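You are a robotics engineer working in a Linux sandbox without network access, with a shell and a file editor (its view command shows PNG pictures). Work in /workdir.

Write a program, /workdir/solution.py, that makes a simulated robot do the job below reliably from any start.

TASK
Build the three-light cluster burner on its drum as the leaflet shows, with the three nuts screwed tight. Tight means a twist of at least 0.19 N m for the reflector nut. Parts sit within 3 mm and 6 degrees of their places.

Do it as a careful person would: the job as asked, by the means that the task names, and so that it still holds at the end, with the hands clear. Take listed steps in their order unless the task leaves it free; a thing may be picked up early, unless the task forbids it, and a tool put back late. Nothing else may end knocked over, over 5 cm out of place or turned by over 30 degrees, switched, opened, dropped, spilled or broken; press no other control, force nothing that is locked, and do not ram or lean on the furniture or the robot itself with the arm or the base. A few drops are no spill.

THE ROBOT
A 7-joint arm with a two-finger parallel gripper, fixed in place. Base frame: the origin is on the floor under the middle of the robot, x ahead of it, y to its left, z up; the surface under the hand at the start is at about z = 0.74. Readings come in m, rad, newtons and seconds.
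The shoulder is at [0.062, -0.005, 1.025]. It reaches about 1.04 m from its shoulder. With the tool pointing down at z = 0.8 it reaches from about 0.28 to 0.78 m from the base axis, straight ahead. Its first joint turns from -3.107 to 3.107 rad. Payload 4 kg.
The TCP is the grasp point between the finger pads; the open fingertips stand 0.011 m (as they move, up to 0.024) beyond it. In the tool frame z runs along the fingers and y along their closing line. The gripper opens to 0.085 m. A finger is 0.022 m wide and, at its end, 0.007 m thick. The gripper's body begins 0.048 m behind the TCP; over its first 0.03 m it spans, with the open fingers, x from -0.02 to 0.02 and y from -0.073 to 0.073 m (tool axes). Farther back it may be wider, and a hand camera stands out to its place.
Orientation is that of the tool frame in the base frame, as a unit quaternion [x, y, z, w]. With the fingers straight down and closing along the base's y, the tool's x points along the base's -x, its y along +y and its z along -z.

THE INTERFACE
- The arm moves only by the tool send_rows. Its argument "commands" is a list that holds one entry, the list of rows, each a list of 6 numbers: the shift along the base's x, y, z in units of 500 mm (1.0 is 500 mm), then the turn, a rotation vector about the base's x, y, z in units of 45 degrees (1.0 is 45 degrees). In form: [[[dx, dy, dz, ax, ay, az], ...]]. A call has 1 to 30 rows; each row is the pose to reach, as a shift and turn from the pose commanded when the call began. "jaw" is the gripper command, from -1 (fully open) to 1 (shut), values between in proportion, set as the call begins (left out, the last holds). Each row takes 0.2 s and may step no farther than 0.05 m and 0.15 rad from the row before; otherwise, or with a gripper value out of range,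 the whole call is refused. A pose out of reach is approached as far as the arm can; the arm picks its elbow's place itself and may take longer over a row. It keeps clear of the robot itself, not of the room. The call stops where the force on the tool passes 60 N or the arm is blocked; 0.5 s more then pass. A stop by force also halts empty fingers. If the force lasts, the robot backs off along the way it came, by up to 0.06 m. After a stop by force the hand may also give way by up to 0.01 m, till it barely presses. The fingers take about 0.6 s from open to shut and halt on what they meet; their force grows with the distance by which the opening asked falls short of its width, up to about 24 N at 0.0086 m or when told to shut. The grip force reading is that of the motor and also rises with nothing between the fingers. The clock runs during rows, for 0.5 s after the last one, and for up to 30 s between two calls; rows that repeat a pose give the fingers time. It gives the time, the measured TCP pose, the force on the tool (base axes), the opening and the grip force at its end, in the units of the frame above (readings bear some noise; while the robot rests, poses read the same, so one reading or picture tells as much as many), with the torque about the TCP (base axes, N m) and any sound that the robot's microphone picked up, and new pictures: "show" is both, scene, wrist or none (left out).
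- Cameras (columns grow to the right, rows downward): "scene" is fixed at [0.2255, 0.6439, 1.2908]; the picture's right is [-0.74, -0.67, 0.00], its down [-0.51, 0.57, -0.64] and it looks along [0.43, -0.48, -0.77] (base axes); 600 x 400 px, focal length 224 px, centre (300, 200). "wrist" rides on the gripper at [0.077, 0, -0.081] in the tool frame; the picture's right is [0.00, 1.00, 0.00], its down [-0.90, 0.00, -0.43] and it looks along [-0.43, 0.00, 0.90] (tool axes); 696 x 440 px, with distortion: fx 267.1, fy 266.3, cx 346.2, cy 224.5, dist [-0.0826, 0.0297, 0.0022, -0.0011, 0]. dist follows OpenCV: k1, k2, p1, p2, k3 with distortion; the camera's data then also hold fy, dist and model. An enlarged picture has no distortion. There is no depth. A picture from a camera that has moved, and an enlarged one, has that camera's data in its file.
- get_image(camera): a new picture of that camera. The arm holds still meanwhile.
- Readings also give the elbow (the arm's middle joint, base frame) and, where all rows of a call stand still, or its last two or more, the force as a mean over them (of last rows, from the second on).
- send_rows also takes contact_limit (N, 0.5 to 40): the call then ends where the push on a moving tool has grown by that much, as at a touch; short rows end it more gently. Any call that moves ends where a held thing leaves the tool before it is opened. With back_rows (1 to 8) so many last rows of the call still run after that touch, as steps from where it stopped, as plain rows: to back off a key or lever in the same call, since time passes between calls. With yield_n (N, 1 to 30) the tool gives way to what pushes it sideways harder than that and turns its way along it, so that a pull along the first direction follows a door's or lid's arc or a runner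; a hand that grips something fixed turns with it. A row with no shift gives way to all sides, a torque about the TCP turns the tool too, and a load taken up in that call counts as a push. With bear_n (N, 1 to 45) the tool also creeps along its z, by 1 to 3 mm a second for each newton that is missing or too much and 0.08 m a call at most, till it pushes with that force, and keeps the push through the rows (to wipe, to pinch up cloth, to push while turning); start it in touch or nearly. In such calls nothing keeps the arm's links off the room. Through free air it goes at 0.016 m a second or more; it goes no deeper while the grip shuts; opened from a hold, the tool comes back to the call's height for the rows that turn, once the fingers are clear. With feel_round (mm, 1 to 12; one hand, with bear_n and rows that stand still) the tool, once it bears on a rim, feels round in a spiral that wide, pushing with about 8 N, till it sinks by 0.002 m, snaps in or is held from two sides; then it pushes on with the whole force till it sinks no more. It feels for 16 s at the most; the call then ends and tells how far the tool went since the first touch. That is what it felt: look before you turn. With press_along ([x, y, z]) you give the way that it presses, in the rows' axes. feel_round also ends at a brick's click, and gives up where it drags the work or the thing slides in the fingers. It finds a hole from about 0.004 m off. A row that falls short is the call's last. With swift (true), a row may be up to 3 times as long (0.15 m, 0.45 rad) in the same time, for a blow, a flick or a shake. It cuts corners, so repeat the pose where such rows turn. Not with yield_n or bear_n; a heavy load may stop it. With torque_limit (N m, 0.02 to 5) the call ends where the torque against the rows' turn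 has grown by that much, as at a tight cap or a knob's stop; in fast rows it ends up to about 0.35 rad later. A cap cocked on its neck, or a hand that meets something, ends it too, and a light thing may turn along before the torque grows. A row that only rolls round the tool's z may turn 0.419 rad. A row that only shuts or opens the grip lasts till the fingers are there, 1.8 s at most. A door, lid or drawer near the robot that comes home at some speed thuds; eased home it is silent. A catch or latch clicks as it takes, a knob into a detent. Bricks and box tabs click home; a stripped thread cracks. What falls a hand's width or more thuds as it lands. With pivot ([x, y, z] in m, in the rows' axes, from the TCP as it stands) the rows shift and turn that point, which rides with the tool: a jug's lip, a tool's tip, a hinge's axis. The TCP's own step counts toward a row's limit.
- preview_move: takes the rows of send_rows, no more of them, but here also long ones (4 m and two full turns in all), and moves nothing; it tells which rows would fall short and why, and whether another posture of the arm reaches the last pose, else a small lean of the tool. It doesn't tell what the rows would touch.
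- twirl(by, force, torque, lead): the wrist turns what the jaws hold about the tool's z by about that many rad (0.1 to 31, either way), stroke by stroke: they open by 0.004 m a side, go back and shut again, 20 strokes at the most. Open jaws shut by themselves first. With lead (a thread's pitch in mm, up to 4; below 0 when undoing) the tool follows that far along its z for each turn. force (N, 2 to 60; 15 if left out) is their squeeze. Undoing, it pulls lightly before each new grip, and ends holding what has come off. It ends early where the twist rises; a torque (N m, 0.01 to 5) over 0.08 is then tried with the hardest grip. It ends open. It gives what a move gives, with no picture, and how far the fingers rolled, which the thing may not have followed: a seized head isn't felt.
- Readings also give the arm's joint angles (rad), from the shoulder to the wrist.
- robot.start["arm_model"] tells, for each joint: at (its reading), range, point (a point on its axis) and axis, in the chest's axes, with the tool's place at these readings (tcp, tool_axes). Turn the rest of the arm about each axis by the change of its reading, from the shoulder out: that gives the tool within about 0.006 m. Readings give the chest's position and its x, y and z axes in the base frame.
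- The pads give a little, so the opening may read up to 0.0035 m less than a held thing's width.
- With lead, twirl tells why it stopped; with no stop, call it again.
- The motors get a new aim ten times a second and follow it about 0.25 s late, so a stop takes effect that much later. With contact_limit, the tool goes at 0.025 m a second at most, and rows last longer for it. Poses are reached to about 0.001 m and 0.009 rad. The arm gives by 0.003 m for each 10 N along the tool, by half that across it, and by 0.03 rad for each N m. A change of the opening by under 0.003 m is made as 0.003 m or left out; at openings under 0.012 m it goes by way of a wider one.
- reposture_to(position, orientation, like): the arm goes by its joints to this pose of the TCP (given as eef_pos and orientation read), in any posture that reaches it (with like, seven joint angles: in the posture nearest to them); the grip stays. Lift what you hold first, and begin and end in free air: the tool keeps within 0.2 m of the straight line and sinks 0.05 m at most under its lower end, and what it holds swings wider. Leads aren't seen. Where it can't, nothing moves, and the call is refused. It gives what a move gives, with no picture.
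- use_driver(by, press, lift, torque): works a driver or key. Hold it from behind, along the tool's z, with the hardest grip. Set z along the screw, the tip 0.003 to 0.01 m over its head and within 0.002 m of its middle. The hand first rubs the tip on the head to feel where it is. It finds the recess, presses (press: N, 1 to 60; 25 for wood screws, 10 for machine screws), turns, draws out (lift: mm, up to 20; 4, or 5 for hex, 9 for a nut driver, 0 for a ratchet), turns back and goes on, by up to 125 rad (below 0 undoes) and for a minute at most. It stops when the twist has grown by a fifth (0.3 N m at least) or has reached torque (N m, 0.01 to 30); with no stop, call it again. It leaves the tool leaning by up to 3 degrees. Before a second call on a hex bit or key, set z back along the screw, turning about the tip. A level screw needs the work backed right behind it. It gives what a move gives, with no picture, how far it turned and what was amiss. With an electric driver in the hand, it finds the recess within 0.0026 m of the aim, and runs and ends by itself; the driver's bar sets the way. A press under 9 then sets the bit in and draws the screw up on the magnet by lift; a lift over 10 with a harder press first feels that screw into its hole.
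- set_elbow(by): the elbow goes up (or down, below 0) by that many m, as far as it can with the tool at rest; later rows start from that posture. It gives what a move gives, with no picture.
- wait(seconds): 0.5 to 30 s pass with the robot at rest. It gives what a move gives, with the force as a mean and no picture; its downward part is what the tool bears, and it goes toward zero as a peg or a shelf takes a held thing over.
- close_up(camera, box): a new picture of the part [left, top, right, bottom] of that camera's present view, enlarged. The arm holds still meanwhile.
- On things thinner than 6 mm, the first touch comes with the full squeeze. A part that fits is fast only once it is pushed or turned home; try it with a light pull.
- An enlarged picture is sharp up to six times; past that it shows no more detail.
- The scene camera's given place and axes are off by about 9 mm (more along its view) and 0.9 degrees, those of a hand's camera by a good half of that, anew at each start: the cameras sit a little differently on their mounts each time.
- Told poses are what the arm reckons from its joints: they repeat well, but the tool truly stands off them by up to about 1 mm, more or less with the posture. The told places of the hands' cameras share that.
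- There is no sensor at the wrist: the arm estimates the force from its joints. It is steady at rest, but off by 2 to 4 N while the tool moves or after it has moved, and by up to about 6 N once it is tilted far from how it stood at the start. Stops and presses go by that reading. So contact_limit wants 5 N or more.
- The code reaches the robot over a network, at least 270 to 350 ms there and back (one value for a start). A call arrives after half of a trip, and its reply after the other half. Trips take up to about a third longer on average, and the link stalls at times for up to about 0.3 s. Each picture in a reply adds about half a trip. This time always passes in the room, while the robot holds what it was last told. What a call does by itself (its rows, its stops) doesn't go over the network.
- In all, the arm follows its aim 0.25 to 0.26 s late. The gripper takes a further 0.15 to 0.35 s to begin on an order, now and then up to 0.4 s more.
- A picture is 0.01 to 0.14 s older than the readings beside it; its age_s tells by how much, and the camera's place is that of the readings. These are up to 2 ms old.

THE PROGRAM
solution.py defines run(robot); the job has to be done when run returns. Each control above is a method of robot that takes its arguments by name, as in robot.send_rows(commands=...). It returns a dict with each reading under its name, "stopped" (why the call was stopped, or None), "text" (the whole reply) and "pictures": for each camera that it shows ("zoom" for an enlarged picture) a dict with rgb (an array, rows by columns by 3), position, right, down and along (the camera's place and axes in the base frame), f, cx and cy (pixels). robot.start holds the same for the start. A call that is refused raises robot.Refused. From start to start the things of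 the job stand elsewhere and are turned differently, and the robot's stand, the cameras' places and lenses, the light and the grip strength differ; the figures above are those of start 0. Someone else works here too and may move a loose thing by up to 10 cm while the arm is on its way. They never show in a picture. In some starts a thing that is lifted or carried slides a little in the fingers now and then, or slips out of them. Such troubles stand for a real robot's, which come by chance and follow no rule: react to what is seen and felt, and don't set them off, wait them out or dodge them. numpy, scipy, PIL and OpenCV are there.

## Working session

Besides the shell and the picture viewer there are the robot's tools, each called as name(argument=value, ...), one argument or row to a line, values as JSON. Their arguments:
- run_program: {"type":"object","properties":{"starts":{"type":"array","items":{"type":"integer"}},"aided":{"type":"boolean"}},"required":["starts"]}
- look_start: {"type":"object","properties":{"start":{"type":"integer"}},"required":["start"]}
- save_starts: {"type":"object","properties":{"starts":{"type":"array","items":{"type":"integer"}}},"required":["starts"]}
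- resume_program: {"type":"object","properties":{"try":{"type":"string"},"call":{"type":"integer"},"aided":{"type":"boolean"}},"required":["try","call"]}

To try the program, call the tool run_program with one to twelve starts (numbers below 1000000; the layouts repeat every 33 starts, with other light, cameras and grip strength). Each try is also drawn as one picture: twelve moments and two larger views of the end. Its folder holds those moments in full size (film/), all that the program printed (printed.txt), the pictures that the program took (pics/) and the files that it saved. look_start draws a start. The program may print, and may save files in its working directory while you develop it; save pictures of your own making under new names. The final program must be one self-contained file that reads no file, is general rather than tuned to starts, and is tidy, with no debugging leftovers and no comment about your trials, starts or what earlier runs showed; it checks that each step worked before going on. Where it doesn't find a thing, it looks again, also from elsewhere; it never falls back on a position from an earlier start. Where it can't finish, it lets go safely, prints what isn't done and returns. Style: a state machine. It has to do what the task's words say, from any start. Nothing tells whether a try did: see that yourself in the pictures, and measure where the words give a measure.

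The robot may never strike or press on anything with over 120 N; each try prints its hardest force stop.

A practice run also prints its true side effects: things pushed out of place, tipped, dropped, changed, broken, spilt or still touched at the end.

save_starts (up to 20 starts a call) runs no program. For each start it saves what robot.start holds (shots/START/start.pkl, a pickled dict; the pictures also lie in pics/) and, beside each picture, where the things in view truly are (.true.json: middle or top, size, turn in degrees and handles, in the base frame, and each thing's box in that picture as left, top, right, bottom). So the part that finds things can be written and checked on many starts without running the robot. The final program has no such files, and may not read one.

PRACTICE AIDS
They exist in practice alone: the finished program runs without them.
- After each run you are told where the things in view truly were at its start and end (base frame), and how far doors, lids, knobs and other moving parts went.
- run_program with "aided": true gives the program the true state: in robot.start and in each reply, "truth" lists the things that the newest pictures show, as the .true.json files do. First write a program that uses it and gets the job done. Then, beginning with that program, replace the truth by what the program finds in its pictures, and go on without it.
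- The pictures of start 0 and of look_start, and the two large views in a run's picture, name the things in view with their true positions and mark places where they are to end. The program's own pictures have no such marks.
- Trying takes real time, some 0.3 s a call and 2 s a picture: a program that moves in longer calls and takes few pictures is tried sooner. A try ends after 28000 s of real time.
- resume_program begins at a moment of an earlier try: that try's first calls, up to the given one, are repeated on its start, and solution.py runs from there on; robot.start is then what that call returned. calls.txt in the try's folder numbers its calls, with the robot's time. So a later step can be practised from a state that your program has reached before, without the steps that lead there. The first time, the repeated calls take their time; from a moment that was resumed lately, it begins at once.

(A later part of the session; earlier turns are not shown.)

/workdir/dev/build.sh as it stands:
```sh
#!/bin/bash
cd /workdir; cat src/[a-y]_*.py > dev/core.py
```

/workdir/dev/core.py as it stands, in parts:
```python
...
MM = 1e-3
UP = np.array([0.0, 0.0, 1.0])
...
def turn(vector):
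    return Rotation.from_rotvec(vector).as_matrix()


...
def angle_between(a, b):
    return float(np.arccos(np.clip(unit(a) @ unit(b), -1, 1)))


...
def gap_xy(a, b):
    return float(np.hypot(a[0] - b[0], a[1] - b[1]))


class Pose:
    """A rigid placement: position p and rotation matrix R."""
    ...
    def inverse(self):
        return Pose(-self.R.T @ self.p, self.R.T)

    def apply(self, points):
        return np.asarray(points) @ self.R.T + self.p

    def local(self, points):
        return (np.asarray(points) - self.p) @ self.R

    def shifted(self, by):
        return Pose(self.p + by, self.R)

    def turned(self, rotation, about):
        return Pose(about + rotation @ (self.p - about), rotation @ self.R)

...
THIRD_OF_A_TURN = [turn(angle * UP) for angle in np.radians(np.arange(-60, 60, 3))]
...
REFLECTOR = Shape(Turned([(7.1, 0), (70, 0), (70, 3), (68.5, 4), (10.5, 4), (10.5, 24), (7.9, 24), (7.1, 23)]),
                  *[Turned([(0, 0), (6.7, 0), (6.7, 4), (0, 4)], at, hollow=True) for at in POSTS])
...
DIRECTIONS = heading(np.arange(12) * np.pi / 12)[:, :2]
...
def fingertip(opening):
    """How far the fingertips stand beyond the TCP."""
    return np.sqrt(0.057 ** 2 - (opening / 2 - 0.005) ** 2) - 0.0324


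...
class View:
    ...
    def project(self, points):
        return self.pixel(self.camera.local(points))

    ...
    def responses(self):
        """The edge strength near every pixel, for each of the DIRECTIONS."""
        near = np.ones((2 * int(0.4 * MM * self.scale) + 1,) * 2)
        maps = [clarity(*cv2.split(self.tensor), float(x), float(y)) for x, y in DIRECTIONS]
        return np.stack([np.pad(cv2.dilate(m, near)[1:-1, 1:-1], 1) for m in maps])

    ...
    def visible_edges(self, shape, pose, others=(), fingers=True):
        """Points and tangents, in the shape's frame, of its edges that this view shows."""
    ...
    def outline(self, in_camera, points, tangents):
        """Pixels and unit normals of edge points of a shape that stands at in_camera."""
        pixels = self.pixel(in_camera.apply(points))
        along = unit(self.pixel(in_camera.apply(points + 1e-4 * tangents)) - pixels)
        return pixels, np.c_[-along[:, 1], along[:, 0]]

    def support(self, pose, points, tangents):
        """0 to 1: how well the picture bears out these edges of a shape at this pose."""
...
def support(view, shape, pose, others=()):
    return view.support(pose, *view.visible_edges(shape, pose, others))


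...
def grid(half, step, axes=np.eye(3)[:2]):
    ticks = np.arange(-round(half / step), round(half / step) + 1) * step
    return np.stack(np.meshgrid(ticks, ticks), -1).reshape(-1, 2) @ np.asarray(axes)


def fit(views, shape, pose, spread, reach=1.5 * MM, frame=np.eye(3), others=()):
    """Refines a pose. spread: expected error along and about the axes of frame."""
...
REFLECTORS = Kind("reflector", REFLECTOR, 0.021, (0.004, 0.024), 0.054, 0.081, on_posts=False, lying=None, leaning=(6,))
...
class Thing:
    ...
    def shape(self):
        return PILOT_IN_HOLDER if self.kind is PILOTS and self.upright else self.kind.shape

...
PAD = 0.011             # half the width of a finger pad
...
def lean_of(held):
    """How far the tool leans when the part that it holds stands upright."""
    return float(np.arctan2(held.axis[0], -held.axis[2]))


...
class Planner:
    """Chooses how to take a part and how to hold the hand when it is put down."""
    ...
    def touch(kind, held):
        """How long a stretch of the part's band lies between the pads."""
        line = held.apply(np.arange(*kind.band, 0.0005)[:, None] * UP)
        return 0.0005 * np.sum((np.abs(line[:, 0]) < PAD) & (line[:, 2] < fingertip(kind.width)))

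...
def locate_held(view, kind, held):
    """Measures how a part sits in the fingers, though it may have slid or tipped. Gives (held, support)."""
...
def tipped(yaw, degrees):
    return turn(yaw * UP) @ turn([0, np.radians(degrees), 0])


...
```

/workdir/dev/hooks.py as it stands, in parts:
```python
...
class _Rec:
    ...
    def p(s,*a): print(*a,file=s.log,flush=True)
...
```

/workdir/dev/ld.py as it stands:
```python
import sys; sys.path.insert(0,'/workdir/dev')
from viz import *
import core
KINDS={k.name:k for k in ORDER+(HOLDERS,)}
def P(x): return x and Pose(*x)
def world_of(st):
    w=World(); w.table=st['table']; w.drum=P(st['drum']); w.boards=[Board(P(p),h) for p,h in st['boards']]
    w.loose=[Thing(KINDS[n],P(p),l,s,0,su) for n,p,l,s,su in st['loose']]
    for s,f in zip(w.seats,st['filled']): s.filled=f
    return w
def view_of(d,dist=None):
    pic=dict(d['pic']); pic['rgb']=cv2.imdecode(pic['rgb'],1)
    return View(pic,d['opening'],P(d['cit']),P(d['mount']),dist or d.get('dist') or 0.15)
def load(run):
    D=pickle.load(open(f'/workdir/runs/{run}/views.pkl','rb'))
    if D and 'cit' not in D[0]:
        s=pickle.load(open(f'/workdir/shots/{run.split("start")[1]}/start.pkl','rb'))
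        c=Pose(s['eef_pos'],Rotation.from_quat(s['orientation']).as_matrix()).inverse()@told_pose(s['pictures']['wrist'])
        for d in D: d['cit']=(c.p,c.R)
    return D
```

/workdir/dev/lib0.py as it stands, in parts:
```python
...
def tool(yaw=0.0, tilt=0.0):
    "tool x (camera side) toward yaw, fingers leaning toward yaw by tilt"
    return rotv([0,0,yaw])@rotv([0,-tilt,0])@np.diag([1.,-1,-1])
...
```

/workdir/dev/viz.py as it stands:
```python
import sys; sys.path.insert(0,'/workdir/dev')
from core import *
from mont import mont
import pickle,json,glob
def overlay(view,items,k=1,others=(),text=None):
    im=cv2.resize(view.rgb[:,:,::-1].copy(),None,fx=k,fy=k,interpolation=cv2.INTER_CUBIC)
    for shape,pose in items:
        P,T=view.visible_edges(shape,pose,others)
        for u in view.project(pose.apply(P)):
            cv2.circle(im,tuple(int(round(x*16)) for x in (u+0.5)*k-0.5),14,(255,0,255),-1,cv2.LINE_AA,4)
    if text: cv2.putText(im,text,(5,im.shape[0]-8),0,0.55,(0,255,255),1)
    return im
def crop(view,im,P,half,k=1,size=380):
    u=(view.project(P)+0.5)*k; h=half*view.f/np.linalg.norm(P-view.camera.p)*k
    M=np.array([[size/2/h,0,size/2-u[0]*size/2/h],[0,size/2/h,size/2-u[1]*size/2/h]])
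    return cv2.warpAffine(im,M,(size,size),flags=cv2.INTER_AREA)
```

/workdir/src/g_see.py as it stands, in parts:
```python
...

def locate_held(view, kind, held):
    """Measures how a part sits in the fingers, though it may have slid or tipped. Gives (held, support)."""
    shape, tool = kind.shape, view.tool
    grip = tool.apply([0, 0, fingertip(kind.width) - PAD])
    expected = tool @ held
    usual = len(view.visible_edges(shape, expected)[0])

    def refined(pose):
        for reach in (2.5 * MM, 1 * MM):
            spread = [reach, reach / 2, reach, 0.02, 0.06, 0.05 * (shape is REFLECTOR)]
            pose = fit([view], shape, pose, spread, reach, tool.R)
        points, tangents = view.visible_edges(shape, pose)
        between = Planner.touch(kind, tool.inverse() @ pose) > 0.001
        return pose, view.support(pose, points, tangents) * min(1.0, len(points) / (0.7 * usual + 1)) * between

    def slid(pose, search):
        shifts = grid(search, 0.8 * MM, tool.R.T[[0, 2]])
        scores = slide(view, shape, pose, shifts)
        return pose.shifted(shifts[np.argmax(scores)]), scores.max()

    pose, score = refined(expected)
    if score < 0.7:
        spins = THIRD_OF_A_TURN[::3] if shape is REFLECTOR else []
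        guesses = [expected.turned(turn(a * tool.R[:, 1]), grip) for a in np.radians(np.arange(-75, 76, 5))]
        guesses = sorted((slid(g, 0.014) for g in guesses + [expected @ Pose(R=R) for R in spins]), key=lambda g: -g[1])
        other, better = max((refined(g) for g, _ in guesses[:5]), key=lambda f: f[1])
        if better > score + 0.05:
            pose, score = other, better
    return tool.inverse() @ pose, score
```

```bash
cd /workdir/dev; nproc; cat > k4.py <<'E'
from ld import *
import importlib
from multiprocessing import Pool
def near(tr,name,p):
    c=[x for x in tr if name.split()[-1] in x['name']]
    return min(c,key=lambda x:np.linalg.norm(np.array(x['centre'])-p)) if c else None
def items(run):
    D=load(run); out=[]
    for d in D:
        st=d['state']
        if d['tag'] in('carry','park') and st['kind'] and d['truth']: out.append((run,d))
    return out
def work(a):
    run,d=a; cv2.setNumThreads(1)
    st=d['state']; k=KINDS[st['kind']]; v=view_of(d,0.13); e=P(st['held'])
    t=near(d['truth'],k.name,(v.tool@e).apply(UP*k.shape.height/2))
    # reference: fit started from the true middle
    m=(v.tool@e).apply(UP*k.shape.height/2); ref=(v.tool@e).shifted(t['centre']-m)
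    ref=fit([v],k.shape,ref,[1*MM,1*MM,1*MM,.02,.05,.05*(k is REFLECTORS)],1.5*MM,v.tool.R)
    ref=fit([v],k.shape,ref,[.3*MM,.3*MM,.3*MM,.02,.05,0],1*MM,v.tool.R)
    rng=np.random.default_rng(d['n']); res=[]
    grip=v.tool.apply([0,0,fingertip(k.width)-PAD])
    for sh,rot in ((0,0),(3.5,0),(-3.5,0),(6,0),(2,9),(-2,-9),(3,25)):
        g=ref.turned(turn(np.radians(rot)*v.tool.R[:,1]),grip).shifted(sh*MM*UP+rng.normal(size=3)*0.4*MM)
        h,sc=locate_held(v,k,v.tool.inverse()@g); q=v.tool@h
        res.append((gap_xy(q.p,ref.p)*1e3,(q.p-ref.p)[2]*1e3,np.degrees(angle_between(q.axis,ref.axis))))
    return run,d['n'],k.name,np.degrees(lean_of(e)),support(v,k.shape,ref),np.array(res)
if __name__=='__main__':
    A=[x for r in sys.argv[2:] for x in items(r) if sys.argv[1] in x[1]['state']['kind'] or sys.argv[1]=='all']
    with Pool(4) as p: R=p.map(work,A)
    for name in KINDS:
        r=np.array([x[5] for x in R if x[2]==name])
        if len(r):
            bad=(r[...,0]>1.2)|(r[...,2]>4)
            print(name,len(r),'bad',bad.sum(0),'rms xy',np.round(np.sqrt((r[...,0]**2).mean(0)),2),'z',np.round(np.sqrt((r[...,1]**2).mean(0)),2))
    for x in R:
        r=x[5]; bad=(r[:,0]>1.2)|(r[:,2]>4)
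        if bad.any(): print(x[0][-2:],x[1],x[2][:6],'lean %.0f sc %.2f'%(x[3],x[4]),[(i,np.round(r[i],1).tolist()) for i in np.flatnonzero(bad).tolist()])
E
export OMP_NUM_THREADS=1; time python k4.py all 020_start0 020_start13 020_start22 020_start26 020_start27 020_start28
```

```text
2
spacer sleeve 19 bad [ 4  3  5  6  7  5 10] rms xy [0.85 2.36 1.24 3.64 2.19 1.2  3.01] z [0.98 2.22 2.03 5.73 1.42 1.29 3.33]
reflector 6 bad [1 1 0 1 0 1 2] rms xy [0.63 0.59 0.3  0.6  0.47 0.85 2.96] z [0.34 0.57 1.12 1.05 0.71 1.08 2.74]
nut 17 bad [1 1 1 2 1 1 3] rms xy [0.37 0.37 0.38 2.33 0.38 0.38 1.99] z [0.33 0.33 0.34 2.8  0.33 0.33 1.99]
pilot tube 10 bad [0 2 1 2 7 4 7] rms xy [ 0.16  1.67  1.33  1.14 14.42  3.67 19.18] z [0.84 4.92 2.93 5.   7.37 7.78 9.  ]
nozzle 18 bad [4 8 5 7 8 6 7] rms xy [0.92 3.37 0.92 4.72 1.9  1.74 2.71] z [0.95 2.74 0.89 4.88 1.11 1.32 2.04]
mantle 22 bad [ 2  3  7 13  3  9 13] rms xy [0.73 3.3  3.61 6.88 0.68 7.   5.71] z [0.31 2.39 4.69 8.44 0.56 5.41 7.5 ]
t0 55 spacer lean -0 sc 0.58 [(2, [3.4, -5.7, 3.3]), (6, [6.0, 5.4, 16.4])]
t0 72 spacer lean 0 sc 0.36 [(0, [1.8, -0.0, 2.6]), (1, [9.8, 8.6, 3.2]), (2, [2.7, -5.1, 2.4]), (3, [6.1, 8.6, 10.4]), (4, [3.7, 2.5, 5.7]), (5, [2.3, -3.3, 5.9]), (6, [10.0, 9.0, 1.4])]
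t0 91 spacer lean 3 sc 0.58 [(3, [14.1, 22.6, 85.0])]
t0 110 reflec lean 6 sc 0.71 [(6, [1.6, -1.8, 0.6])]
t0 207 pilot  lean 54 sc 0.71 [(4, [25.1, 11.2, 18.0])]
t0 217 pilot  lean 54 sc 0.68 [(4, [14.5, 3.4, 9.6]), (6, [1.2, 13.4, 0.5])]
t0 236 nozzle lean -0 sc 0.31 [(0, [2.1, -0.9, 3.9]), (1, [2.0, -0.8, 3.9]), (2, [2.1, -0.9, 3.9]), (3, [10.9, 11.1, 23.0]), (4, [1.9, -1.6, 8.7]), (5, [2.9, -2.4, 7.5]), (6, [8.5, 7.1, 25.3])]
t0 255 nozzle lean 0 sc 0.36 [(0, [2.0, -2.3, 3.6]), (1, [1.9, 2.1, 3.8]), (2, [1.9, -2.2, 3.7]), (3, [5.4, -0.4, 36.9]), (4, [1.8, -2.1, 3.7]), (5, [0.9, -0.7, 4.9]), (6, [1.8, -2.1, 3.7])]
t0 311 mantle lean 0 sc 0.56 [(0, [1.6, -1.3, 2.9]), (1, [1.6, -1.3, 2.9]), (2, [1.9, -2.7, 3.1]), (3, [1.6, -1.4, 3.0]), (4, [1.5, -1.6, 3.2]), (5, [2.8, 4.4, 1.4]), (6, [1.6, -1.3, 2.8])]
t0 330 mantle lean 60 sc 0.55 [(0, [3.0, 0.1, 7.9]), (1, [2.6, 0.4, 1.2]), (3, [2.6, 0.4, 1.2]), (4, [2.6, 0.4, 1.2]), (6, [2.6, 0.5, 1.2])]
13 52 spacer lean 3 sc 0.63 [(4, [0.2, -1.9, 6.9])]
13 60 spacer lean 3 sc 0.63 [(6, [3.5, 2.5, 19.3])]
13 108 spacer lean 45 sc 0.81 [(4, [5.1, -0.4, 14.7])]
13 254 pilot  lean 54 sc 0.76 [(6, [34.3, 8.8, 24.1])]
13 262 pilot  lean 55 sc 0.75 [(4, [29.3, 17.5, 23.0]), (6, [34.5, 9.4, 24.3])]
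13 291 nozzle lean 0 sc 0.56 [(6, [4.2, 0.8, 30.9])]
13 312 nozzle lean 0 sc 0.52 [(3, [6.6, 5.9, 27.1]), (4, [7.1, 2.8, 43.2])]
13 343 nozzle lean 0 sc 0.57 [(1, [2.1, 3.4, 2.7])]
13 351 nozzle lean 0 sc 0.54 [(1, [13.3, 9.9, 8.4])]
13 372 mantle lean 0 sc 0.63 [(3, [16.7, 10.3, 51.1]), (5, [1.3, -3.1, 3.6])]
13 380 mantle lean -1 sc 0.66 [(2, [1.9, -4.5, 4.1]), (3, [9.7, 17.9, 2.8])]
13 401 mantle lean 0 sc 0.65 [(6, [2.7, -1.1, 19.2])]
13 410 mantle lean -2 sc 0.71 [(3, [0.3, 6.7, 13.2])]
13 412 mantle lean 6 sc 0.64 [(6, [7.0, 18.0, 42.3])]
13 433 mantle lean -0 sc 0.62 [(3, [1.1, -3.9, 5.6]), (6, [2.8, 0.5, 15.8])]
22 59 spacer lean 3 sc 0.38 [(0, [2.0, 2.7, 5.1]), (1, [2.0, 2.7, 5.1]), (2, [2.0, 2.7, 5.1]), (3, [2.0, 2.7, 5.1]), (4, [2.0, 2.7, 5.1]), (5, [2.0, 2.7, 5.1]), (6, [2.0, 2.7, 5.2])]
22 76 spacer lean -0 sc 0.40 [(0, [2.5, 3.3, 3.7]), (1, [2.5, 3.3, 3.7]), (2, [2.5, 3.3, 3.7]), (3, [2.9, 4.7, 2.7]), (4, [2.5, 3.3, 3.7]), (5, [2.5, 3.3, 3.7]), (6, [2.5, 3.3, 3.7])]
22 95 spacer lean 54 sc 0.58 [(0, [0.2, -0.3, 6.5]), (2, [0.2, -0.3, 6.5]), (3, [2.1, 1.7, 1.3]), (4, [3.9, -1.9, 16.1]), (5, [0.1, -0.1, 6.5]), (6, [0.1, -0.1, 6.5])]
22 113 reflec lean -0 sc 0.56 [(0, [1.5, -0.8, 0.3]), (1, [1.5, 1.4, 0.5]), (3, [1.5, 2.3, 0.2]), (5, [2.0, 1.6, 5.3]), (6, [7.1, 6.5, 24.5])]
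22 130 nut lean -0 sc 0.68 [(6, [0.2, 2.4, 29.7])]
22 156 nut lean 0 sc 0.70 [(6, [8.0, 7.7, 13.0])]
22 186 nut lean 0 sc 0.50 [(0, [1.5, 1.3, 5.5]), (1, [1.5, 1.3, 5.5]), (2, [1.5, 1.3, 5.5]), (3, [0.7, 3.9, 26.7]), (4, [1.5, 1.3, 5.5]), (5, [1.5, 1.2, 5.5]), (6, [1.6, 1.4, 5.6])]
22 212 pilot  lean 21 sc 0.66 [(4, [13.5, 0.3, 9.4]), (6, [1.7, 14.0, 4.6])]
22 232 nozzle lean 0 sc 0.38 [(0, [1.5, 1.6, 3.4]), (1, [1.5, 1.6, 3.4]), (2, [1.5, 1.6, 3.4]), (3, [1.5, 1.6, 3.4]), (4, [0.7, -0.4, 9.3]), (5, [1.5, 1.6, 3.4]), (6, [1.5, 1.6, 3.4])]
22 249 nozzle lean 0 sc 0.35 [(1, [1.3, 1.4, 3.5]), (2, [1.3, 1.4, 3.5]), (3, [9.6, 10.1, 19.7]), (4, [1.3, 1.4, 3.5]), (5, [1.3, 1.4, 3.5]), (6, [1.3, 1.4, 3.5])]
22 268 nozzle lean -4 sc 0.32 [(0, [1.9, 2.0, 2.5]), (1, [1.9, 2.0, 2.5]), (2, [1.9, 2.0, 2.5]), (3, [1.9, 2.0, 2.5]), (4, [1.9, 2.0, 2.5]), (5, [1.4, 0.5, 8.3]), (6, [1.9, 2.0, 2.5])]
22 287 mantle lean -0 sc 0.63 [(2, [1.6, -3.2, 3.1]), (3, [7.1, 21.1, 25.0]), (5, [10.6, 18.6, 61.4]), (6, [3.3, -1.1, 20.8])]
22 306 mantle lean -0 sc 0.62 [(3, [10.3, 19.9, 22.5])]
22 325 mantle lean 0 sc 0.62 [(2, [13.4, 6.9, 41.2]), (3, [3.0, 2.4, 3.1]), (4, [0.9, -1.6, 10.8]), (5, [14.6, 5.5, 40.6]), (6, [13.3, 6.9, 41.2])]
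26 72 spacer lean 24 sc 0.78 [(5, [3.4, -1.6, 9.0])]
26 114 spacer lean 54 sc 0.73 [(4, [5.1, -2.5, 12.3])]
26 212 nut lean 0 sc 0.61 [(3, [9.6, 10.9, 8.9])]
26 238 pilot  lean 54 sc 0.57 [(6, [31.1, 12.4, 24.7])]
26 293 nozzle lean -0 sc 0.47 [(5, [6.2, 4.4, 4.1])]
26 312 mantle lean 9 sc 0.64 [(3, [15.1, 4.2, 40.5]), (5, [1.4, 0.7, 5.2]), (6, [8.0, 23.4, 4.0])]
26 331 mantle lean -0 sc 0.60 [(3, [1.5, 8.1, 18.6])]
26 350 mantle lean 0 sc 0.56 [(1, [15.1, 11.1, 48.4]), (2, [8.5, 17.6, 50.2]), (3, [13.8, 1.7, 32.9]), (5, [19.5, 7.4, 56.2]), (6, [10.5, 15.5, 47.6])]
27 54 spacer lean -0 sc 0.61 [(3, [0.5, 1.8, 6.7]), (6, [0.7, 2.1, 6.7])]
27 73 spacer lean 12 sc 0.65 [(6, [0.9, -6.8, 17.2])]
27 90 pilot  lean 54 sc 0.50 [(1, [4.7, 15.1, 0.4]), (2, [4.1, 7.0, 0.9]), (3, [2.1, -11.4, 4.1]), (4, [3.4, -0.0, 2.4]), (5, [9.7, -9.3, 8.7]), (6, [18.1, -0.2, 9.1])]
27 303 pilot  lean 97 sc 0.70 [(1, [2.3, -1.6, 1.1]), (3, [2.3, -1.5, 1.0]), (5, [3.1, -2.0, 1.6])]
27 327 pilot  lean 59 sc 0.75 [(4, [7.2, 2.4, 5.7]), (5, [2.2, -11.5, 5.3])]
27 343 nozzle lean -0 sc 0.55 [(3, [10.5, 12.7, 19.4]), (4, [1.3, 0.4, 8.4]), (6, [5.5, 3.2, 26.6])]
27 381 nozzle lean -0 sc 0.52 [(1, [2.5, 3.3, 2.6]), (4, [0.6, -0.7, 9.4])]
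27 400 mantle lean 3 sc 0.64 [(2, [4.0, -7.7, 0.7])]
27 418 mantle lean 0 sc 0.57 [(2, [3.0, -4.3, 3.9]), (3, [8.4, 11.1, 36.2]), (5, [11.9, 5.5, 30.5]), (6, [10.2, 4.1, 25.6])]
27 437 mantle lean 59 sc 0.65 [(6, [8.6, 0.2, 18.5])]
27 438 mantle lean 63 sc 0.66 [(6, [8.8, -0.2, 18.7])]
27 457 mantle lean 0 sc 0.56 [(5, [14.2, 3.5, 35.8])]
27 459 mantle lean -9 sc 0.54 [(5, [3.9, -6.1, 6.8]), (6, [5.0, -7.8, 8.5])]
28 59 spacer lean -0 sc 0.66 [(6, [2.9, 5.0, 1.9])]
28 90 spacer lean 9 sc 0.69 [(6, [1.9, 0.1, 19.1])]
28 108 pilot  lean 54 sc 0.58 [(4, [11.6, 3.7, 8.6]), (5, [4.8, 9.9, 2.3]), (6, [2.5, -8.7, 4.1])]
real	0m34.675s
user	1m5.670s
sys	0m1.097s
```

```bash
cd /workdir; python - <<'E'
s=open('src/g_see.py').read()
i=s.index('def locate_held')
s=s[:i]+'''def locate_held(view, kind, held):
    """Measures how a part sits in the fingers, though it may have slid or tipped. Gives (held, support)."""
    shape, tool = kind.shape, view.tool
    grip = tool.apply([0, 0, fingertip(kind.width) - PAD])
    expected = tool @ held
    usual = len(view.visible_edges(shape, expected)[0])

    def doubt(shift, angle):
        return PRIOR[0] * shift + PRIOR[1] * abs(angle)

    def refined(pose):
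        for reach in (1.2 * MM, 0.7 * MM):
            spread = [reach, reach / 2, reach, 0.02, 0.04, 0.05 * (shape is REFLECTOR)]
            pose = fit([view], shape, pose, spread, reach, tool.R)
        points, tangents = view.visible_edges(shape, pose)
        between = Planner.touch(kind, tool.inverse() @ pose) > 0.001
        score = view.support(pose, points, tangents) * min(1.0, len(points) / (0.7 * usual + 1)) * between
        shift = np.linalg.norm(pose.apply(expected.local(grip)) - grip)
        return score - doubt(shift, angle_between(pose.axis, expected.axis)), score, pose

    shifts = grid(0.012, 0.6 * MM, tool.R.T[[0, 2]])
    angles = np.radians(np.r_[-75:-30:5, -30:31:2 if shape.height > 0.05 else 3, 35:76:5])
    starts = [expected.turned(turn(angle * tool.R[:, 1]), grip) for angle in angles]
    if shape is REFLECTOR:
        starts, angles = starts + [expected @ Pose(R=R) for R in THIRD_OF_A_TURN], np.r_[angles, [0.1] * 40]
    guesses = []
    for start, angle in zip(starts, angles):
        scores = swept(view, shape, start, shifts, usual) - doubt(np.linalg.norm(shifts, axis=1), angle)
        guesses += [(scores[i], start.shifted(shifts[i])) for i in peaks_of(scores)[:3]]
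    guesses = [expected] + [pose for _, pose in sorted(guesses, key=lambda g: -g[0])[:PRIOR[2]]]
    _, score, pose = max(map(refined, guesses), key=lambda f: f[0])
    return tool.inverse() @ pose, score


PRIOR = [6.0, 0.15, 10]


def peaks_of(scores):
    """The local maxima of scores on a square grid, the highest first."""
    square = np.float32(scores).reshape(round(len(scores) ** 0.5), -1)
    peaks = np.flatnonzero(square == cv2.dilate(square, np.ones((7, 7))))
    return peaks[np.argsort(-scores[peaks])]


def swept(view, shape, pose, shifts, usual):
    points, tangents = view.visible_edges(shape, pose)
    if len(points) < 20:
        return np.zeros(len(shifts))
    keep = slice(None, None, max(1, len(points) // 110))
    normals = view.outline(view.camera.inverse() @ pose, points[keep], tangents[keep])[1]
    pixels = view.project(pose.apply(points[keep]) + shifts[:, None])
    u, v = np.moveaxis(np.rint(pixels).astype(int).clip(0, view.size - 1), -1, 0)
    return view.responses[np.abs(normals @ DIRECTIONS.T).argmax(1), v, u].mean(1) * min(1.0, len(points) / (0.7 * usual + 1))
'''
open('src/g_see.py','w').write(s)
s=open('dev/k4.py').read()
s=s.replace('''    ref=fit([v],k.shape,ref,[1*MM,1*MM,1*MM,.02,.05,.05*(k is REFLECTORS)],1.5*MM,v.tool.R)
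    ref=fit([v],k.shape,ref,[.3*MM,.3*MM,.3*MM,.02,.05,0],1*MM,v.tool.R)
''','''    def rf(q):
        q=fit([v],k.shape,q,[1*MM,1*MM,1*MM,.02,.05,.05*(k is REFLECTORS)],1.2*MM,v.tool.R)
        return fit([v],k.shape,q,[.5*MM,.5*MM,.5*MM,.02,.05,0],0.7*MM,v.tool.R)
    c=[rf(ref.shifted(x)) for x in grid(1.5*MM,1.5*MM,v.tool.R.T[[0,2]])]+[rf(v.tool@e)]
    ref=max(c,key=lambda q:support(v,k.shape,q)-10*np.linalg.norm(q.apply(UP*k.shape.height/2)-t['centre']))
''').replace('Pool(4)','Pool(2)')
s=s.replace("if __name__=='__main__':","if __name__=='__main__':\n    import os\n    if 'X' in os.environ: exec(os.environ['X'])")
open('dev/k4.py','w').write(s)
E
dev/build.sh; cd dev; export OMP_NUM_THREADS=1; time python k4.py all 020_start0 020_start13 020_start22 020_start26 020_start27 020_start28
```

```text
spacer sleeve 19 bad [0 0 0 0 0 0 1] rms xy [0.2  0.14 0.21 0.09 0.13 0.24 1.62] z [0.24 0.23 0.3  0.2  0.21 0.32 0.19]
reflector 6 bad [0 0 0 0 0 0 0] rms xy [0.01 0.02 0.01 0.02 0.07 0.12 0.02] z [0.19 0.29 0.03 0.34 0.29 0.2  0.24]
nut 17 bad [0 0 0 0 0 0 0] rms xy [0.3  0.26 0.35 0.24 0.28 0.51 0.29] z [0.32 0.28 0.4  0.25 0.3  0.58 0.32]
pilot tube 10 bad [1 1 1 2 3 3 4] rms xy [ 1.21  0.98  1.    1.84 14.64  2.04 19.07] z [1.39 0.59 1.78 2.42 3.88 3.14 6.16]
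nozzle 18 bad [0 0 0 0 0 0 0] rms xy [0.16 0.31 0.31 0.13 0.19 0.22 0.11] z [0.2  0.24 0.4  0.21 0.22 0.27 0.19]
mantle 22 bad [0 0 2 0 4 4 6] rms xy [0.08 0.19 0.44 0.1  2.24 1.37 3.02] z [0.19 0.76 1.02 0.18 1.3  1.41 1.06]
t0 207 pilot  lean 54 sc 0.74 [(4, [25.5, 6.9, 17.6])]
t0 292 mantle lean -0 sc 0.65 [(4, [0.2, -1.6, 4.6])]
t0 311 mantle lean 0 sc 0.61 [(6, [0.2, -1.7, 5.3])]
t0 330 mantle lean 60 sc 0.63 [(4, [4.7, -0.3, 9.8]), (5, [4.7, -0.2, 9.8]), (6, [6.6, 0.5, 14.6])]
13 254 pilot  lean 54 sc 0.76 [(6, [32.2, 8.8, 22.5])]
13 262 pilot  lean 55 sc 0.75 [(4, [34.5, 9.2, 24.2]), (6, [34.6, 9.4, 24.3])]
26 114 spacer lean 54 sc 0.74 [(6, [7.0, 0.3, 20.6])]
26 331 mantle lean -0 sc 0.60 [(2, [0.7, -3.0, 5.8]), (6, [0.7, -2.9, 5.7])]
27 90 pilot  lean 54 sc 0.50 [(0, [3.8, 3.6, 1.5]), (1, [3.1, -1.1, 2.4]), (2, [3.0, -2.3, 2.6]), (3, [3.7, 2.7, 2.1]), (4, [17.3, 3.4, 9.0]), (5, [4.8, -8.0, 4.9]), (6, [17.5, 2.3, 8.9])]
27 303 pilot  lean 97 sc 0.70 [(5, [3.1, -2.0, 1.6])]
27 418 mantle lean 0 sc 0.57 [(5, [1.7, 0.7, 5.0])]
27 437 mantle lean 59 sc 0.66 [(6, [8.6, 1.2, 19.1])]
27 438 mantle lean 63 sc 0.66 [(4, [8.6, 0.3, 19.0]), (6, [8.9, -0.3, 19.1])]
27 457 mantle lean 0 sc 0.57 [(2, [1.4, -2.9, 3.1]), (5, [1.5, -3.2, 3.6])]
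27 459 mantle lean -9 sc 0.54 [(4, [3.8, -5.7, 5.9]), (5, [3.7, -5.2, 4.4]), (6, [2.2, -3.4, 4.5])]
28 108 pilot  lean 54 sc 0.59 [(3, [4.5, 6.4, 2.0]), (5, [3.0, -3.3, 2.9]), (6, [33.1, 14.3, 24.8])]
real	4m17.211s
user	8m1.037s
sys	0m2.850s
```

```bash
cd /workdir; for r in runs/020_*; do echo $r; grep -E "^pick|height_on_seat|^inspect" $r/log.txt | awk '/^pick/{name=$0; sub(/^[^\]]*\] /,"",name); printf " | %s", substr(name,1,4); next} /^inspect/{printf " | INSPECT"; next} {s=$0; gsub(/height_on_seat| /,"",s); printf " %s", s} END{print ""}'; done; grep -h "twirl" runs/020_start{0,22,26,27}/log.txt | cut -c1-250 | sed "s/'force'/f/; s/'torque'/tq/" | head -50
```

```text
runs/020_start0
 | spac (-0.5,0.74) | spac (-0.2,0.69) | spac (-0.4,0.72) | refl (0.5,0.77) | nut  (0.0,0.73) | nut  (-0.0,0.77) | nut  (-0.2,0.77) | pilo (-0.1,0.87) | nozz (0.1,0.66) | nozz (-0.1,0.62) | nozz (-0.3,0.55) | mant (-0.7,0.65) | mant (-0.6,0.7) | mant (1.7,0.64) | INSPECT (-2.4,0.85) None (-0.3,0.57) (0.8,0.57) (1.0,0.61) (1.9,0.57) (-1.3,0.49) (0.0,0.61)
runs/020_start13
 | spac (-0.3,0.74) | spac (-0.3,0.75) | spac (1.0,0.87) | refl (0.4,0.73) | nut  (0.3,0.7) | nut  (0.2,0.73) | nut  (-0.1,0.72) | pilo (-1.0,0.75) | nozz (0.2,0.6) | nozz (0.7,0.6) | nozz (0.8,0.61) | mant (-0.8,0.71) | mant (-0.7,0.7) | mant (-2.8,0.28) (9.2,0.28)
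runs/020_start22
 | spac (0.0,0.73) | spac (-0.0,0.68) | spac (-0.4,0.86) | refl (0.3,0.81) | nut  (0.2,0.74) | nut  (-0.3,0.77) | nut  (-0.0,0.78) | pilo (-1.2,0.7) | nozz (0.2,0.63) | nozz (0.7,0.62) | nozz (0.8,0.6) | mant (-0.3,0.68) | mant (0.2,0.71) | mant (0.0,0.59) | INSPECT (-1.6,0.86) (-0.4,0.88) (0.2,0.58) (0.1,0.62) (0.1,0.68) (0.4,0.65) (1.0,0.59) (0.5,0.64)
runs/020_start26
 | spac (-0.5,0.7) | spac (-1.9,0.84) | spac (0.2,0.82) | refl (-0.6,0.73) | nut  (0.1,0.71) (-0.1,0.73) | nut  (-0.2,0.7) | nut  (-0.4,0.69) | pilo (-2.1,0.76) | nozz (0.2,0.56) | nozz (0.2,0.55) | nozz (0.3,0.59) | mant (-0.8,0.72) | mant (-0.3,0.62) | mant (-0.4,0.62) | INSPECT (-1.3,0.8) (-2.6,0.84) (2.2,0.57) (1.1,0.5) (-1.5,0.62) (0.6,0.51) (-1.7,0.45) (-1.3,0.57)
runs/020_start27
 | spac (-0.7,0.74) | spac (0.2,0.69) | pilo | spac (0.9,0.79) | refl (-0.6,0.74) | nut  (-0.1,0.69) | nut  (-0.2,0.72) | nut  (-0.2,0.66) | pilo | pilo | pilo (-1.3,0.7) | nozz (0.3,0.61) | nozz (0.3,0.64) | nozz (-0.1,0.62) | mant (-0.8,0.64) | mant (-0.4,0.62) | mant | mant (-1.8,0.04) (9.2,0.09)
runs/020_start28
 | spac (-0.3,0.73) | spac | spac (-0.8,0.79) | pilo | spac | spac | spac | spac | spac | spac | spac | spac
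   twirl 139 t375 {'by': 31, f: 15, tq: 0.22, 'lead': 1.5} z 66.7 None ['fingers rolled: 15.882', 'strokes: 6'] [1.0, 0.9, 0.6, 1.3, -0.6, 1.1, -2.9]
   twirl 140 t448 {'by': 31, f: 15, tq: 0.22, 'lead': 1.5} z 64.3 None ['fingers rolled: 15.708', 'strokes: 6'] [1.0, 0.9, 0.7, 1.3, -0.6, 1.1, -2.9]
   twirl 141 t488 {'by': 31, f: 15, tq: 0.22, 'lead': 1.5} z 62.9 the twist at the wrist rose to the torque asked for ['fingers rolled: 5.62', 'strokes: 4'] [0.9, 0.9, 0.4, 1.3, -0.3, 1.0, -2.0]
   twirl 142 t505 {'by': 1.5, f: 60, tq: 0.45} z 63.2 None ['fingers rolled: 1.501', 'strokes: 2'] [1.0, 0.9, 0.5, 1.3, -0.4, 1.1, -2.4]
   twirl 163 t613 {'by': 31, f: 15, tq: 0.22, 'lead': 1.5} z 66.5 None ['fingers rolled: 16.581', 'strokes: 6'] [1.2, 0.9, 0.7, 1.4, -0.6, 1.1, -3.0]
   twirl 164 t685 {'by': 31, f: 15, tq: 0.22, 'lead': 1.5} z 65.0 None ['fingers rolled: 15.708', 'strokes: 6'] [1.2, 0.9, 0.7, 1.5, -0.6, 1.0, -3.0]
   twirl 165 t724 {'by': 31, f: 15, tq: 0.22, 'lead': 1.5} z 63.7 the twist at the wrist rose to the torque asked for ['fingers rolled: 5.166', 'strokes: 4'] [1.0, 0.8, 0.2, 1.4, -0.2, 0.9, -1.5]
   twirl 166 t733 {'by': 1.5, f: 60, tq: 0.45} z 63.9 None ['fingers rolled: 1.501', 'strokes: 2'] [1.2, 0.8, 0.6, 1.5, -0.5, 1.0, -2.8]
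   twirl 193 t860 {'by': 31, f: 15, tq: 0.22, 'lead': 1.5} z 66.8 None ['fingers rolled: 16.232', 'strokes: 6'] [1.2, 0.8, 0.8, 1.7, -0.7, 1.0, -3.0]
   twirl 194 t919 {'by': 31, f: 15, tq: 0.22, 'lead': 1.5} z 65.1 None ['fingers rolled: 12.566', 'strokes: 5'] [1.2, 0.8, 0.8, 1.7, -0.7, 1.0, -3.0]
   twirl 195 t983 {'by': 31, f: 15, tq: 0.22, 'lead': 1.5} z 64.3 the twist at the wrist rose to the torque asked for ['fingers rolled: 9.721', 'strokes: 7'] [1.0, 0.7, 0.4, 1.7, -0.4, 0.8, -1.9]
   twirl 196 t999 {'by': 1.5, f: 60, tq: 0.45} z 64.8 None ['fingers rolled: 1.501', 'strokes: 2'] [1.1, 0.7, 0.6, 1.7, -0.5, 0.9, -2.3]
   twirl 140 t376 {'by': 31, f: 15, tq: 0.22, 'lead': 1.5} z 68.0 None ['fingers rolled: 15.882', 'strokes: 6'] [1.0, 0.9, 0.7, 1.4, -0.6, 1.1, -2.8]
   twirl 141 t449 {'by': 31, f: 15, tq: 0.22, 'lead': 1.5} z 65.0 None ['fingers rolled: 15.708', 'strokes: 6'] [1.0, 0.9, 0.7, 1.4, -0.6, 1.1, -2.9]
   twirl 142 t498 {'by': 31, f: 15, tq: 0.22, 'lead': 1.5} z 64.2 the twist at the wrist rose to the torque asked for ['fingers rolled: 6.301', 'strokes: 5'] [0.6, 0.8, -0.1, 1.4, 0.1, 1.0, -0.3]
   twirl 143 t515 {'by': 1.5, f: 60, tq: 0.45} z 64.5 the twist at the wrist rose to the torque asked for ['fingers rolled: 0.82', 'strokes: 2'] [0.6, 0.8, -0.1, 1.4, 0.1, 1.0, -0.4]
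   twirl 166 t620 {'by': 31, f: 15, tq: 0.22, 'lead': 1.5} z 63.7 None ['fingers rolled: 16.581', 'strokes: 6'] [1.2, 0.8, 0.7, 1.5, -0.6, 1.0, -3.0]
   twirl 167 t692 {'by': 31, f: 15, tq: 0.22, 'lead': 1.5} z 61.4 None ['fingers rolled: 15.708', 'strokes: 6'] [1.2, 0.8, 0.7, 1.5, -0.6, 1.0, -3.0]
   twirl 168 t731 {'by': 31, f: 15, tq: 0.22, 'lead': 1.5} z 60.3 the twist at the wrist rose to the torque asked for ['fingers rolled: 5.166', 'strokes: 4'] [0.9, 0.8, 0.3, 1.5, -0.2, 0.9, -1.5]
   twirl 170 t741 {'by': 1.5, f: 60, tq: 0.45} z 61.5 None ['fingers rolled: 1.501', 'strokes: 2'] [1.2, 0.8, 0.6, 1.5, -0.5, 1.0, -2.8]
   twirl 196 t858 {'by': 31, f: 15, tq: 0.22, 'lead': 1.5} z 66.7 None ['fingers rolled: 16.057', 'strokes: 6'] [1.2, 0.8, 0.8, 1.7, -0.7, 1.0, -3.0]
   twirl 197 t931 {'by': 31, f: 15, tq: 0.22, 'lead': 1.5} z 64.2 None ['fingers rolled: 15.708', 'strokes: 6'] [1.2, 0.8, 0.8, 1.7, -0.7, 1.0, -3.0]
   twirl 198 t971 {'by': 31, f: 15, tq: 0.22, 'lead': 1.5} z 63.7 the twist at the wrist rose to the torque asked for ['fingers rolled: 5.62', 'strokes: 4'] [1.0, 0.7, 0.5, 1.7, -0.4, 0.8, -1.9]
   twirl 199 t989 {'by': 1.5, f: 60, tq: 0.45} z 64.1 None ['fingers rolled: 1.501', 'strokes: 2'] [1.1, 0.7, 0.6, 1.7, -0.5, 0.9, -2.3]
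   twirl 160 t443 {'by': 31, f: 15, tq: 0.22, 'lead': 1.5} z 66.4 None ['fingers rolled: 15.184', 'strokes: 6'] [0.7, 1.3, -0.0, 0.2, 0.0, 1.6, -2.6]
   twirl 161 t503 {'by': 31, f: 15, tq: 0.22, 'lead': 1.5} z 67.8 None ['fingers rolled: 12.566', 'strokes: 5'] [0.7, 1.4, 0.0, 0.1, -0.0, 1.6, -2.6]
   twirl 162 t560 {'by': 31, f: 15, tq: 0.22, 'lead': 1.5} z 71.1 the grip shut on nothing ['fingers rolled: 7.819', 'strokes: 4'] [0.7, 1.4, -0.1, 0.1, 0.1, 1.6, 2.6]
   twirl 163 t585 {'by': 1.5, f: 60, tq: 0.45} z 71.5 None ['fingers rolled: 1.501', 'strokes: 5'] [0.7, 1.4, -0.1, 0.0, 0.1, 1.7, 2.1]
   twirl 164 t597 {'by': 1.0, f: 60, tq: 0.22} z 72.5 the arm has no room for the strokes ['fingers rolled: 0.105', 'strokes: 4', 'stopped: the arm has no room for the strokes'] [0.7, 1.4, -0.1, 0.0, 0.1, 1.7, 1.9]
   twirl 174 t640 {'by': 8, f: 15, tq: 0.22, 'lead': 1.5} z 60.8 the twist at the wrist rose to the torque asked for ['fingers rolled: 2.81', 'strokes: 4'] [0.7, 1.3, -0.0, 0.3, 0.0, 1.5, 0.1]
   twirl 175 t658 {'by': 1.5, f: 60, tq: 0.45} z 60.5 None ['fingers rolled: 1.501', 'strokes: 3'] [0.7, 1.3, 0.1, 0.3, -0.1, 1.5, -1.5]
   twirl 196 t765 {'by': 31, f: 15, tq: 0.22, 'lead': 1.5} z 66.3 None ['fingers rolled: 16.057', 'strokes: 6'] [0.7, 1.1, 0.4, 0.8, -0.4, 1.3, -2.7]
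   twirl 197 t838 {'by': 31, f: 15, tq: 0.22, 'lead': 1.5} z 62.9 None ['fingers rolled: 15.708', 'strokes: 6'] [0.7, 1.1, 0.4, 0.8, -0.4, 1.3, -2.7]
   twirl 198 t877 {'by': 31, f: 15, tq: 0.22, 'lead': 1.5} z 61.8 the twist at the wrist rose to the torque asked for ['fingers rolled: 5.794', 'strokes: 4'] [0.7, 1.1, 0.2, 0.7, -0.2, 1.3, -1.7]
   twirl 199 t912 {'by': 1.5, f: 60, tq: 0.45} z 61.9 None ['fingers rolled: 1.501', 'strokes: 4'] [0.7, 1.1, 0.3, 0.8, -0.3, 1.3, -2.2]
   twirl 222 t1019 {'by': 31, f: 15, tq: 0.22, 'lead': 1.5} z 66.0 None ['fingers rolled: 15.359', 'strokes: 6'] [0.9, 1.1, 0.4, 0.8, -0.4, 1.3, -2.8]
   twirl 223 t1092 {'by': 31, f: 15, tq: 0.22, 'lead': 1.5} z 61.8 None ['fingers rolled: 15.708', 'strokes: 6'] [0.9, 1.1, 0.5, 0.9, -0.4, 1.3, -2.8]
   twirl 224 t1142 {'by': 31, f: 15, tq: 0.22, 'lead': 1.5} z 60.9 the twist at the wrist rose to the torque asked for ['fingers rolled: 6.51', 'strokes: 5'] [0.7, 1.1, -0.0, 0.8, 0.0, 1.3, -0.4]
   twirl 225 t1155 {'by': 1.5, f: 60, tq: 0.45} z 60.9 the twist at the wrist rose to the torque asked for ['fingers rolled: 0.017', 'strokes: 2'] [0.7, 1.1, -0.0, 0.8, 0.0, 1.3, -0.5]
   twirl 153 t424 {'by': 31, f: 15, tq: 0.22, 'lead': 1.5} z 65.3 None ['fingers rolled: 15.359', 'strokes: 6'] [0.6, 1.2, 0.4, 0.5, -0.3, 1.5, -2.8]
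   twirl 154 t496 {'by': 31, f: 15, tq: 0.22, 'lead': 1.5} z 61.7 None ['fingers rolled: 15.708', 'strokes: 6'] [0.6, 1.2, 0.3, 0.5, -0.3, 1.5, -2.8]
   twirl 155 t546 {'by': 31, f: 15, tq: 0.22, 'lead': 1.5} z 60.3 the twist at the wrist rose to the torque asked for ['fingers rolled: 6.51', 'strokes: 5'] [0.6, 1.2, -0.0, 0.5, 0.0, 1.5, -0.3]
   twirl 157 t556 {'by': 1.5, f: 60, tq: 0.45} z 61.0 None ['fingers rolled: 1.501', 'strokes: 2'] [0.6, 1.2, 0.2, 0.5, -0.2, 1.5, -1.7]
   twirl 178 t664 {'by': 31, f: 15, tq: 0.22, 'lead': 1.5} z 66.4 None ['fingers rolled: 14.835', 'strokes: 6'] [0.8, 1.0, 0.5, 0.9, -0.4, 1.3, -2.7]
   twirl 179 t737 {'by': 31, f: 15, tq: 0.22, 'lead': 1.5} z 63.6 None ['fingers rolled: 15.708', 'strokes: 6'] [0.8, 1.1, 0.5, 0.9, -0.4, 1.3, -2.7]
   twirl 180 t788 {'by': 31, f: 15, tq: 0.22, 'lead': 1.5} z 61.8 the twist at the wrist rose to the torque asked for ['fingers rolled: 6.964', 'strokes: 5'] [0.6, 1.0, -0.2, 0.9, 0.2, 1.2, 0.3]
   twirl 181 t797 {'by': 1.5, f: 60, tq: 0.45} z 61.5 None ['fingers rolled: 1.501', 'strokes: 2'] [0.7, 1.0, 0.1, 0.9, -0.1, 1.2, -1.0]
   twirl 204 t900 {'by': 31, f: 15, tq: 0.22, 'lead': 1.5} z 65.1 None ['fingers rolled: 15.708', 'strokes: 6'] [0.8, 1.0, 0.6, 1.1, -0.5, 1.2, -2.9]
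   twirl 205 t972 {'by': 31, f: 15, tq: 0.22, 'lead': 1.5} z 61.8 None ['fingers rolled: 15.708', 'strokes: 6'] [0.8, 1.0, 0.6, 1.1, -0.5, 1.2, -2.9]
   twirl 206 t1021 {'by': 31, f: 15, tq: 0.22, 'lead': 1.5} z 61.4 the twist at the wrist rose to the torque asked for ['fingers rolled: 6.301', 'strokes: 5'] [0.5, 0.9, -0.1, 1.1, 0.1, 1.1, -0.2]
```

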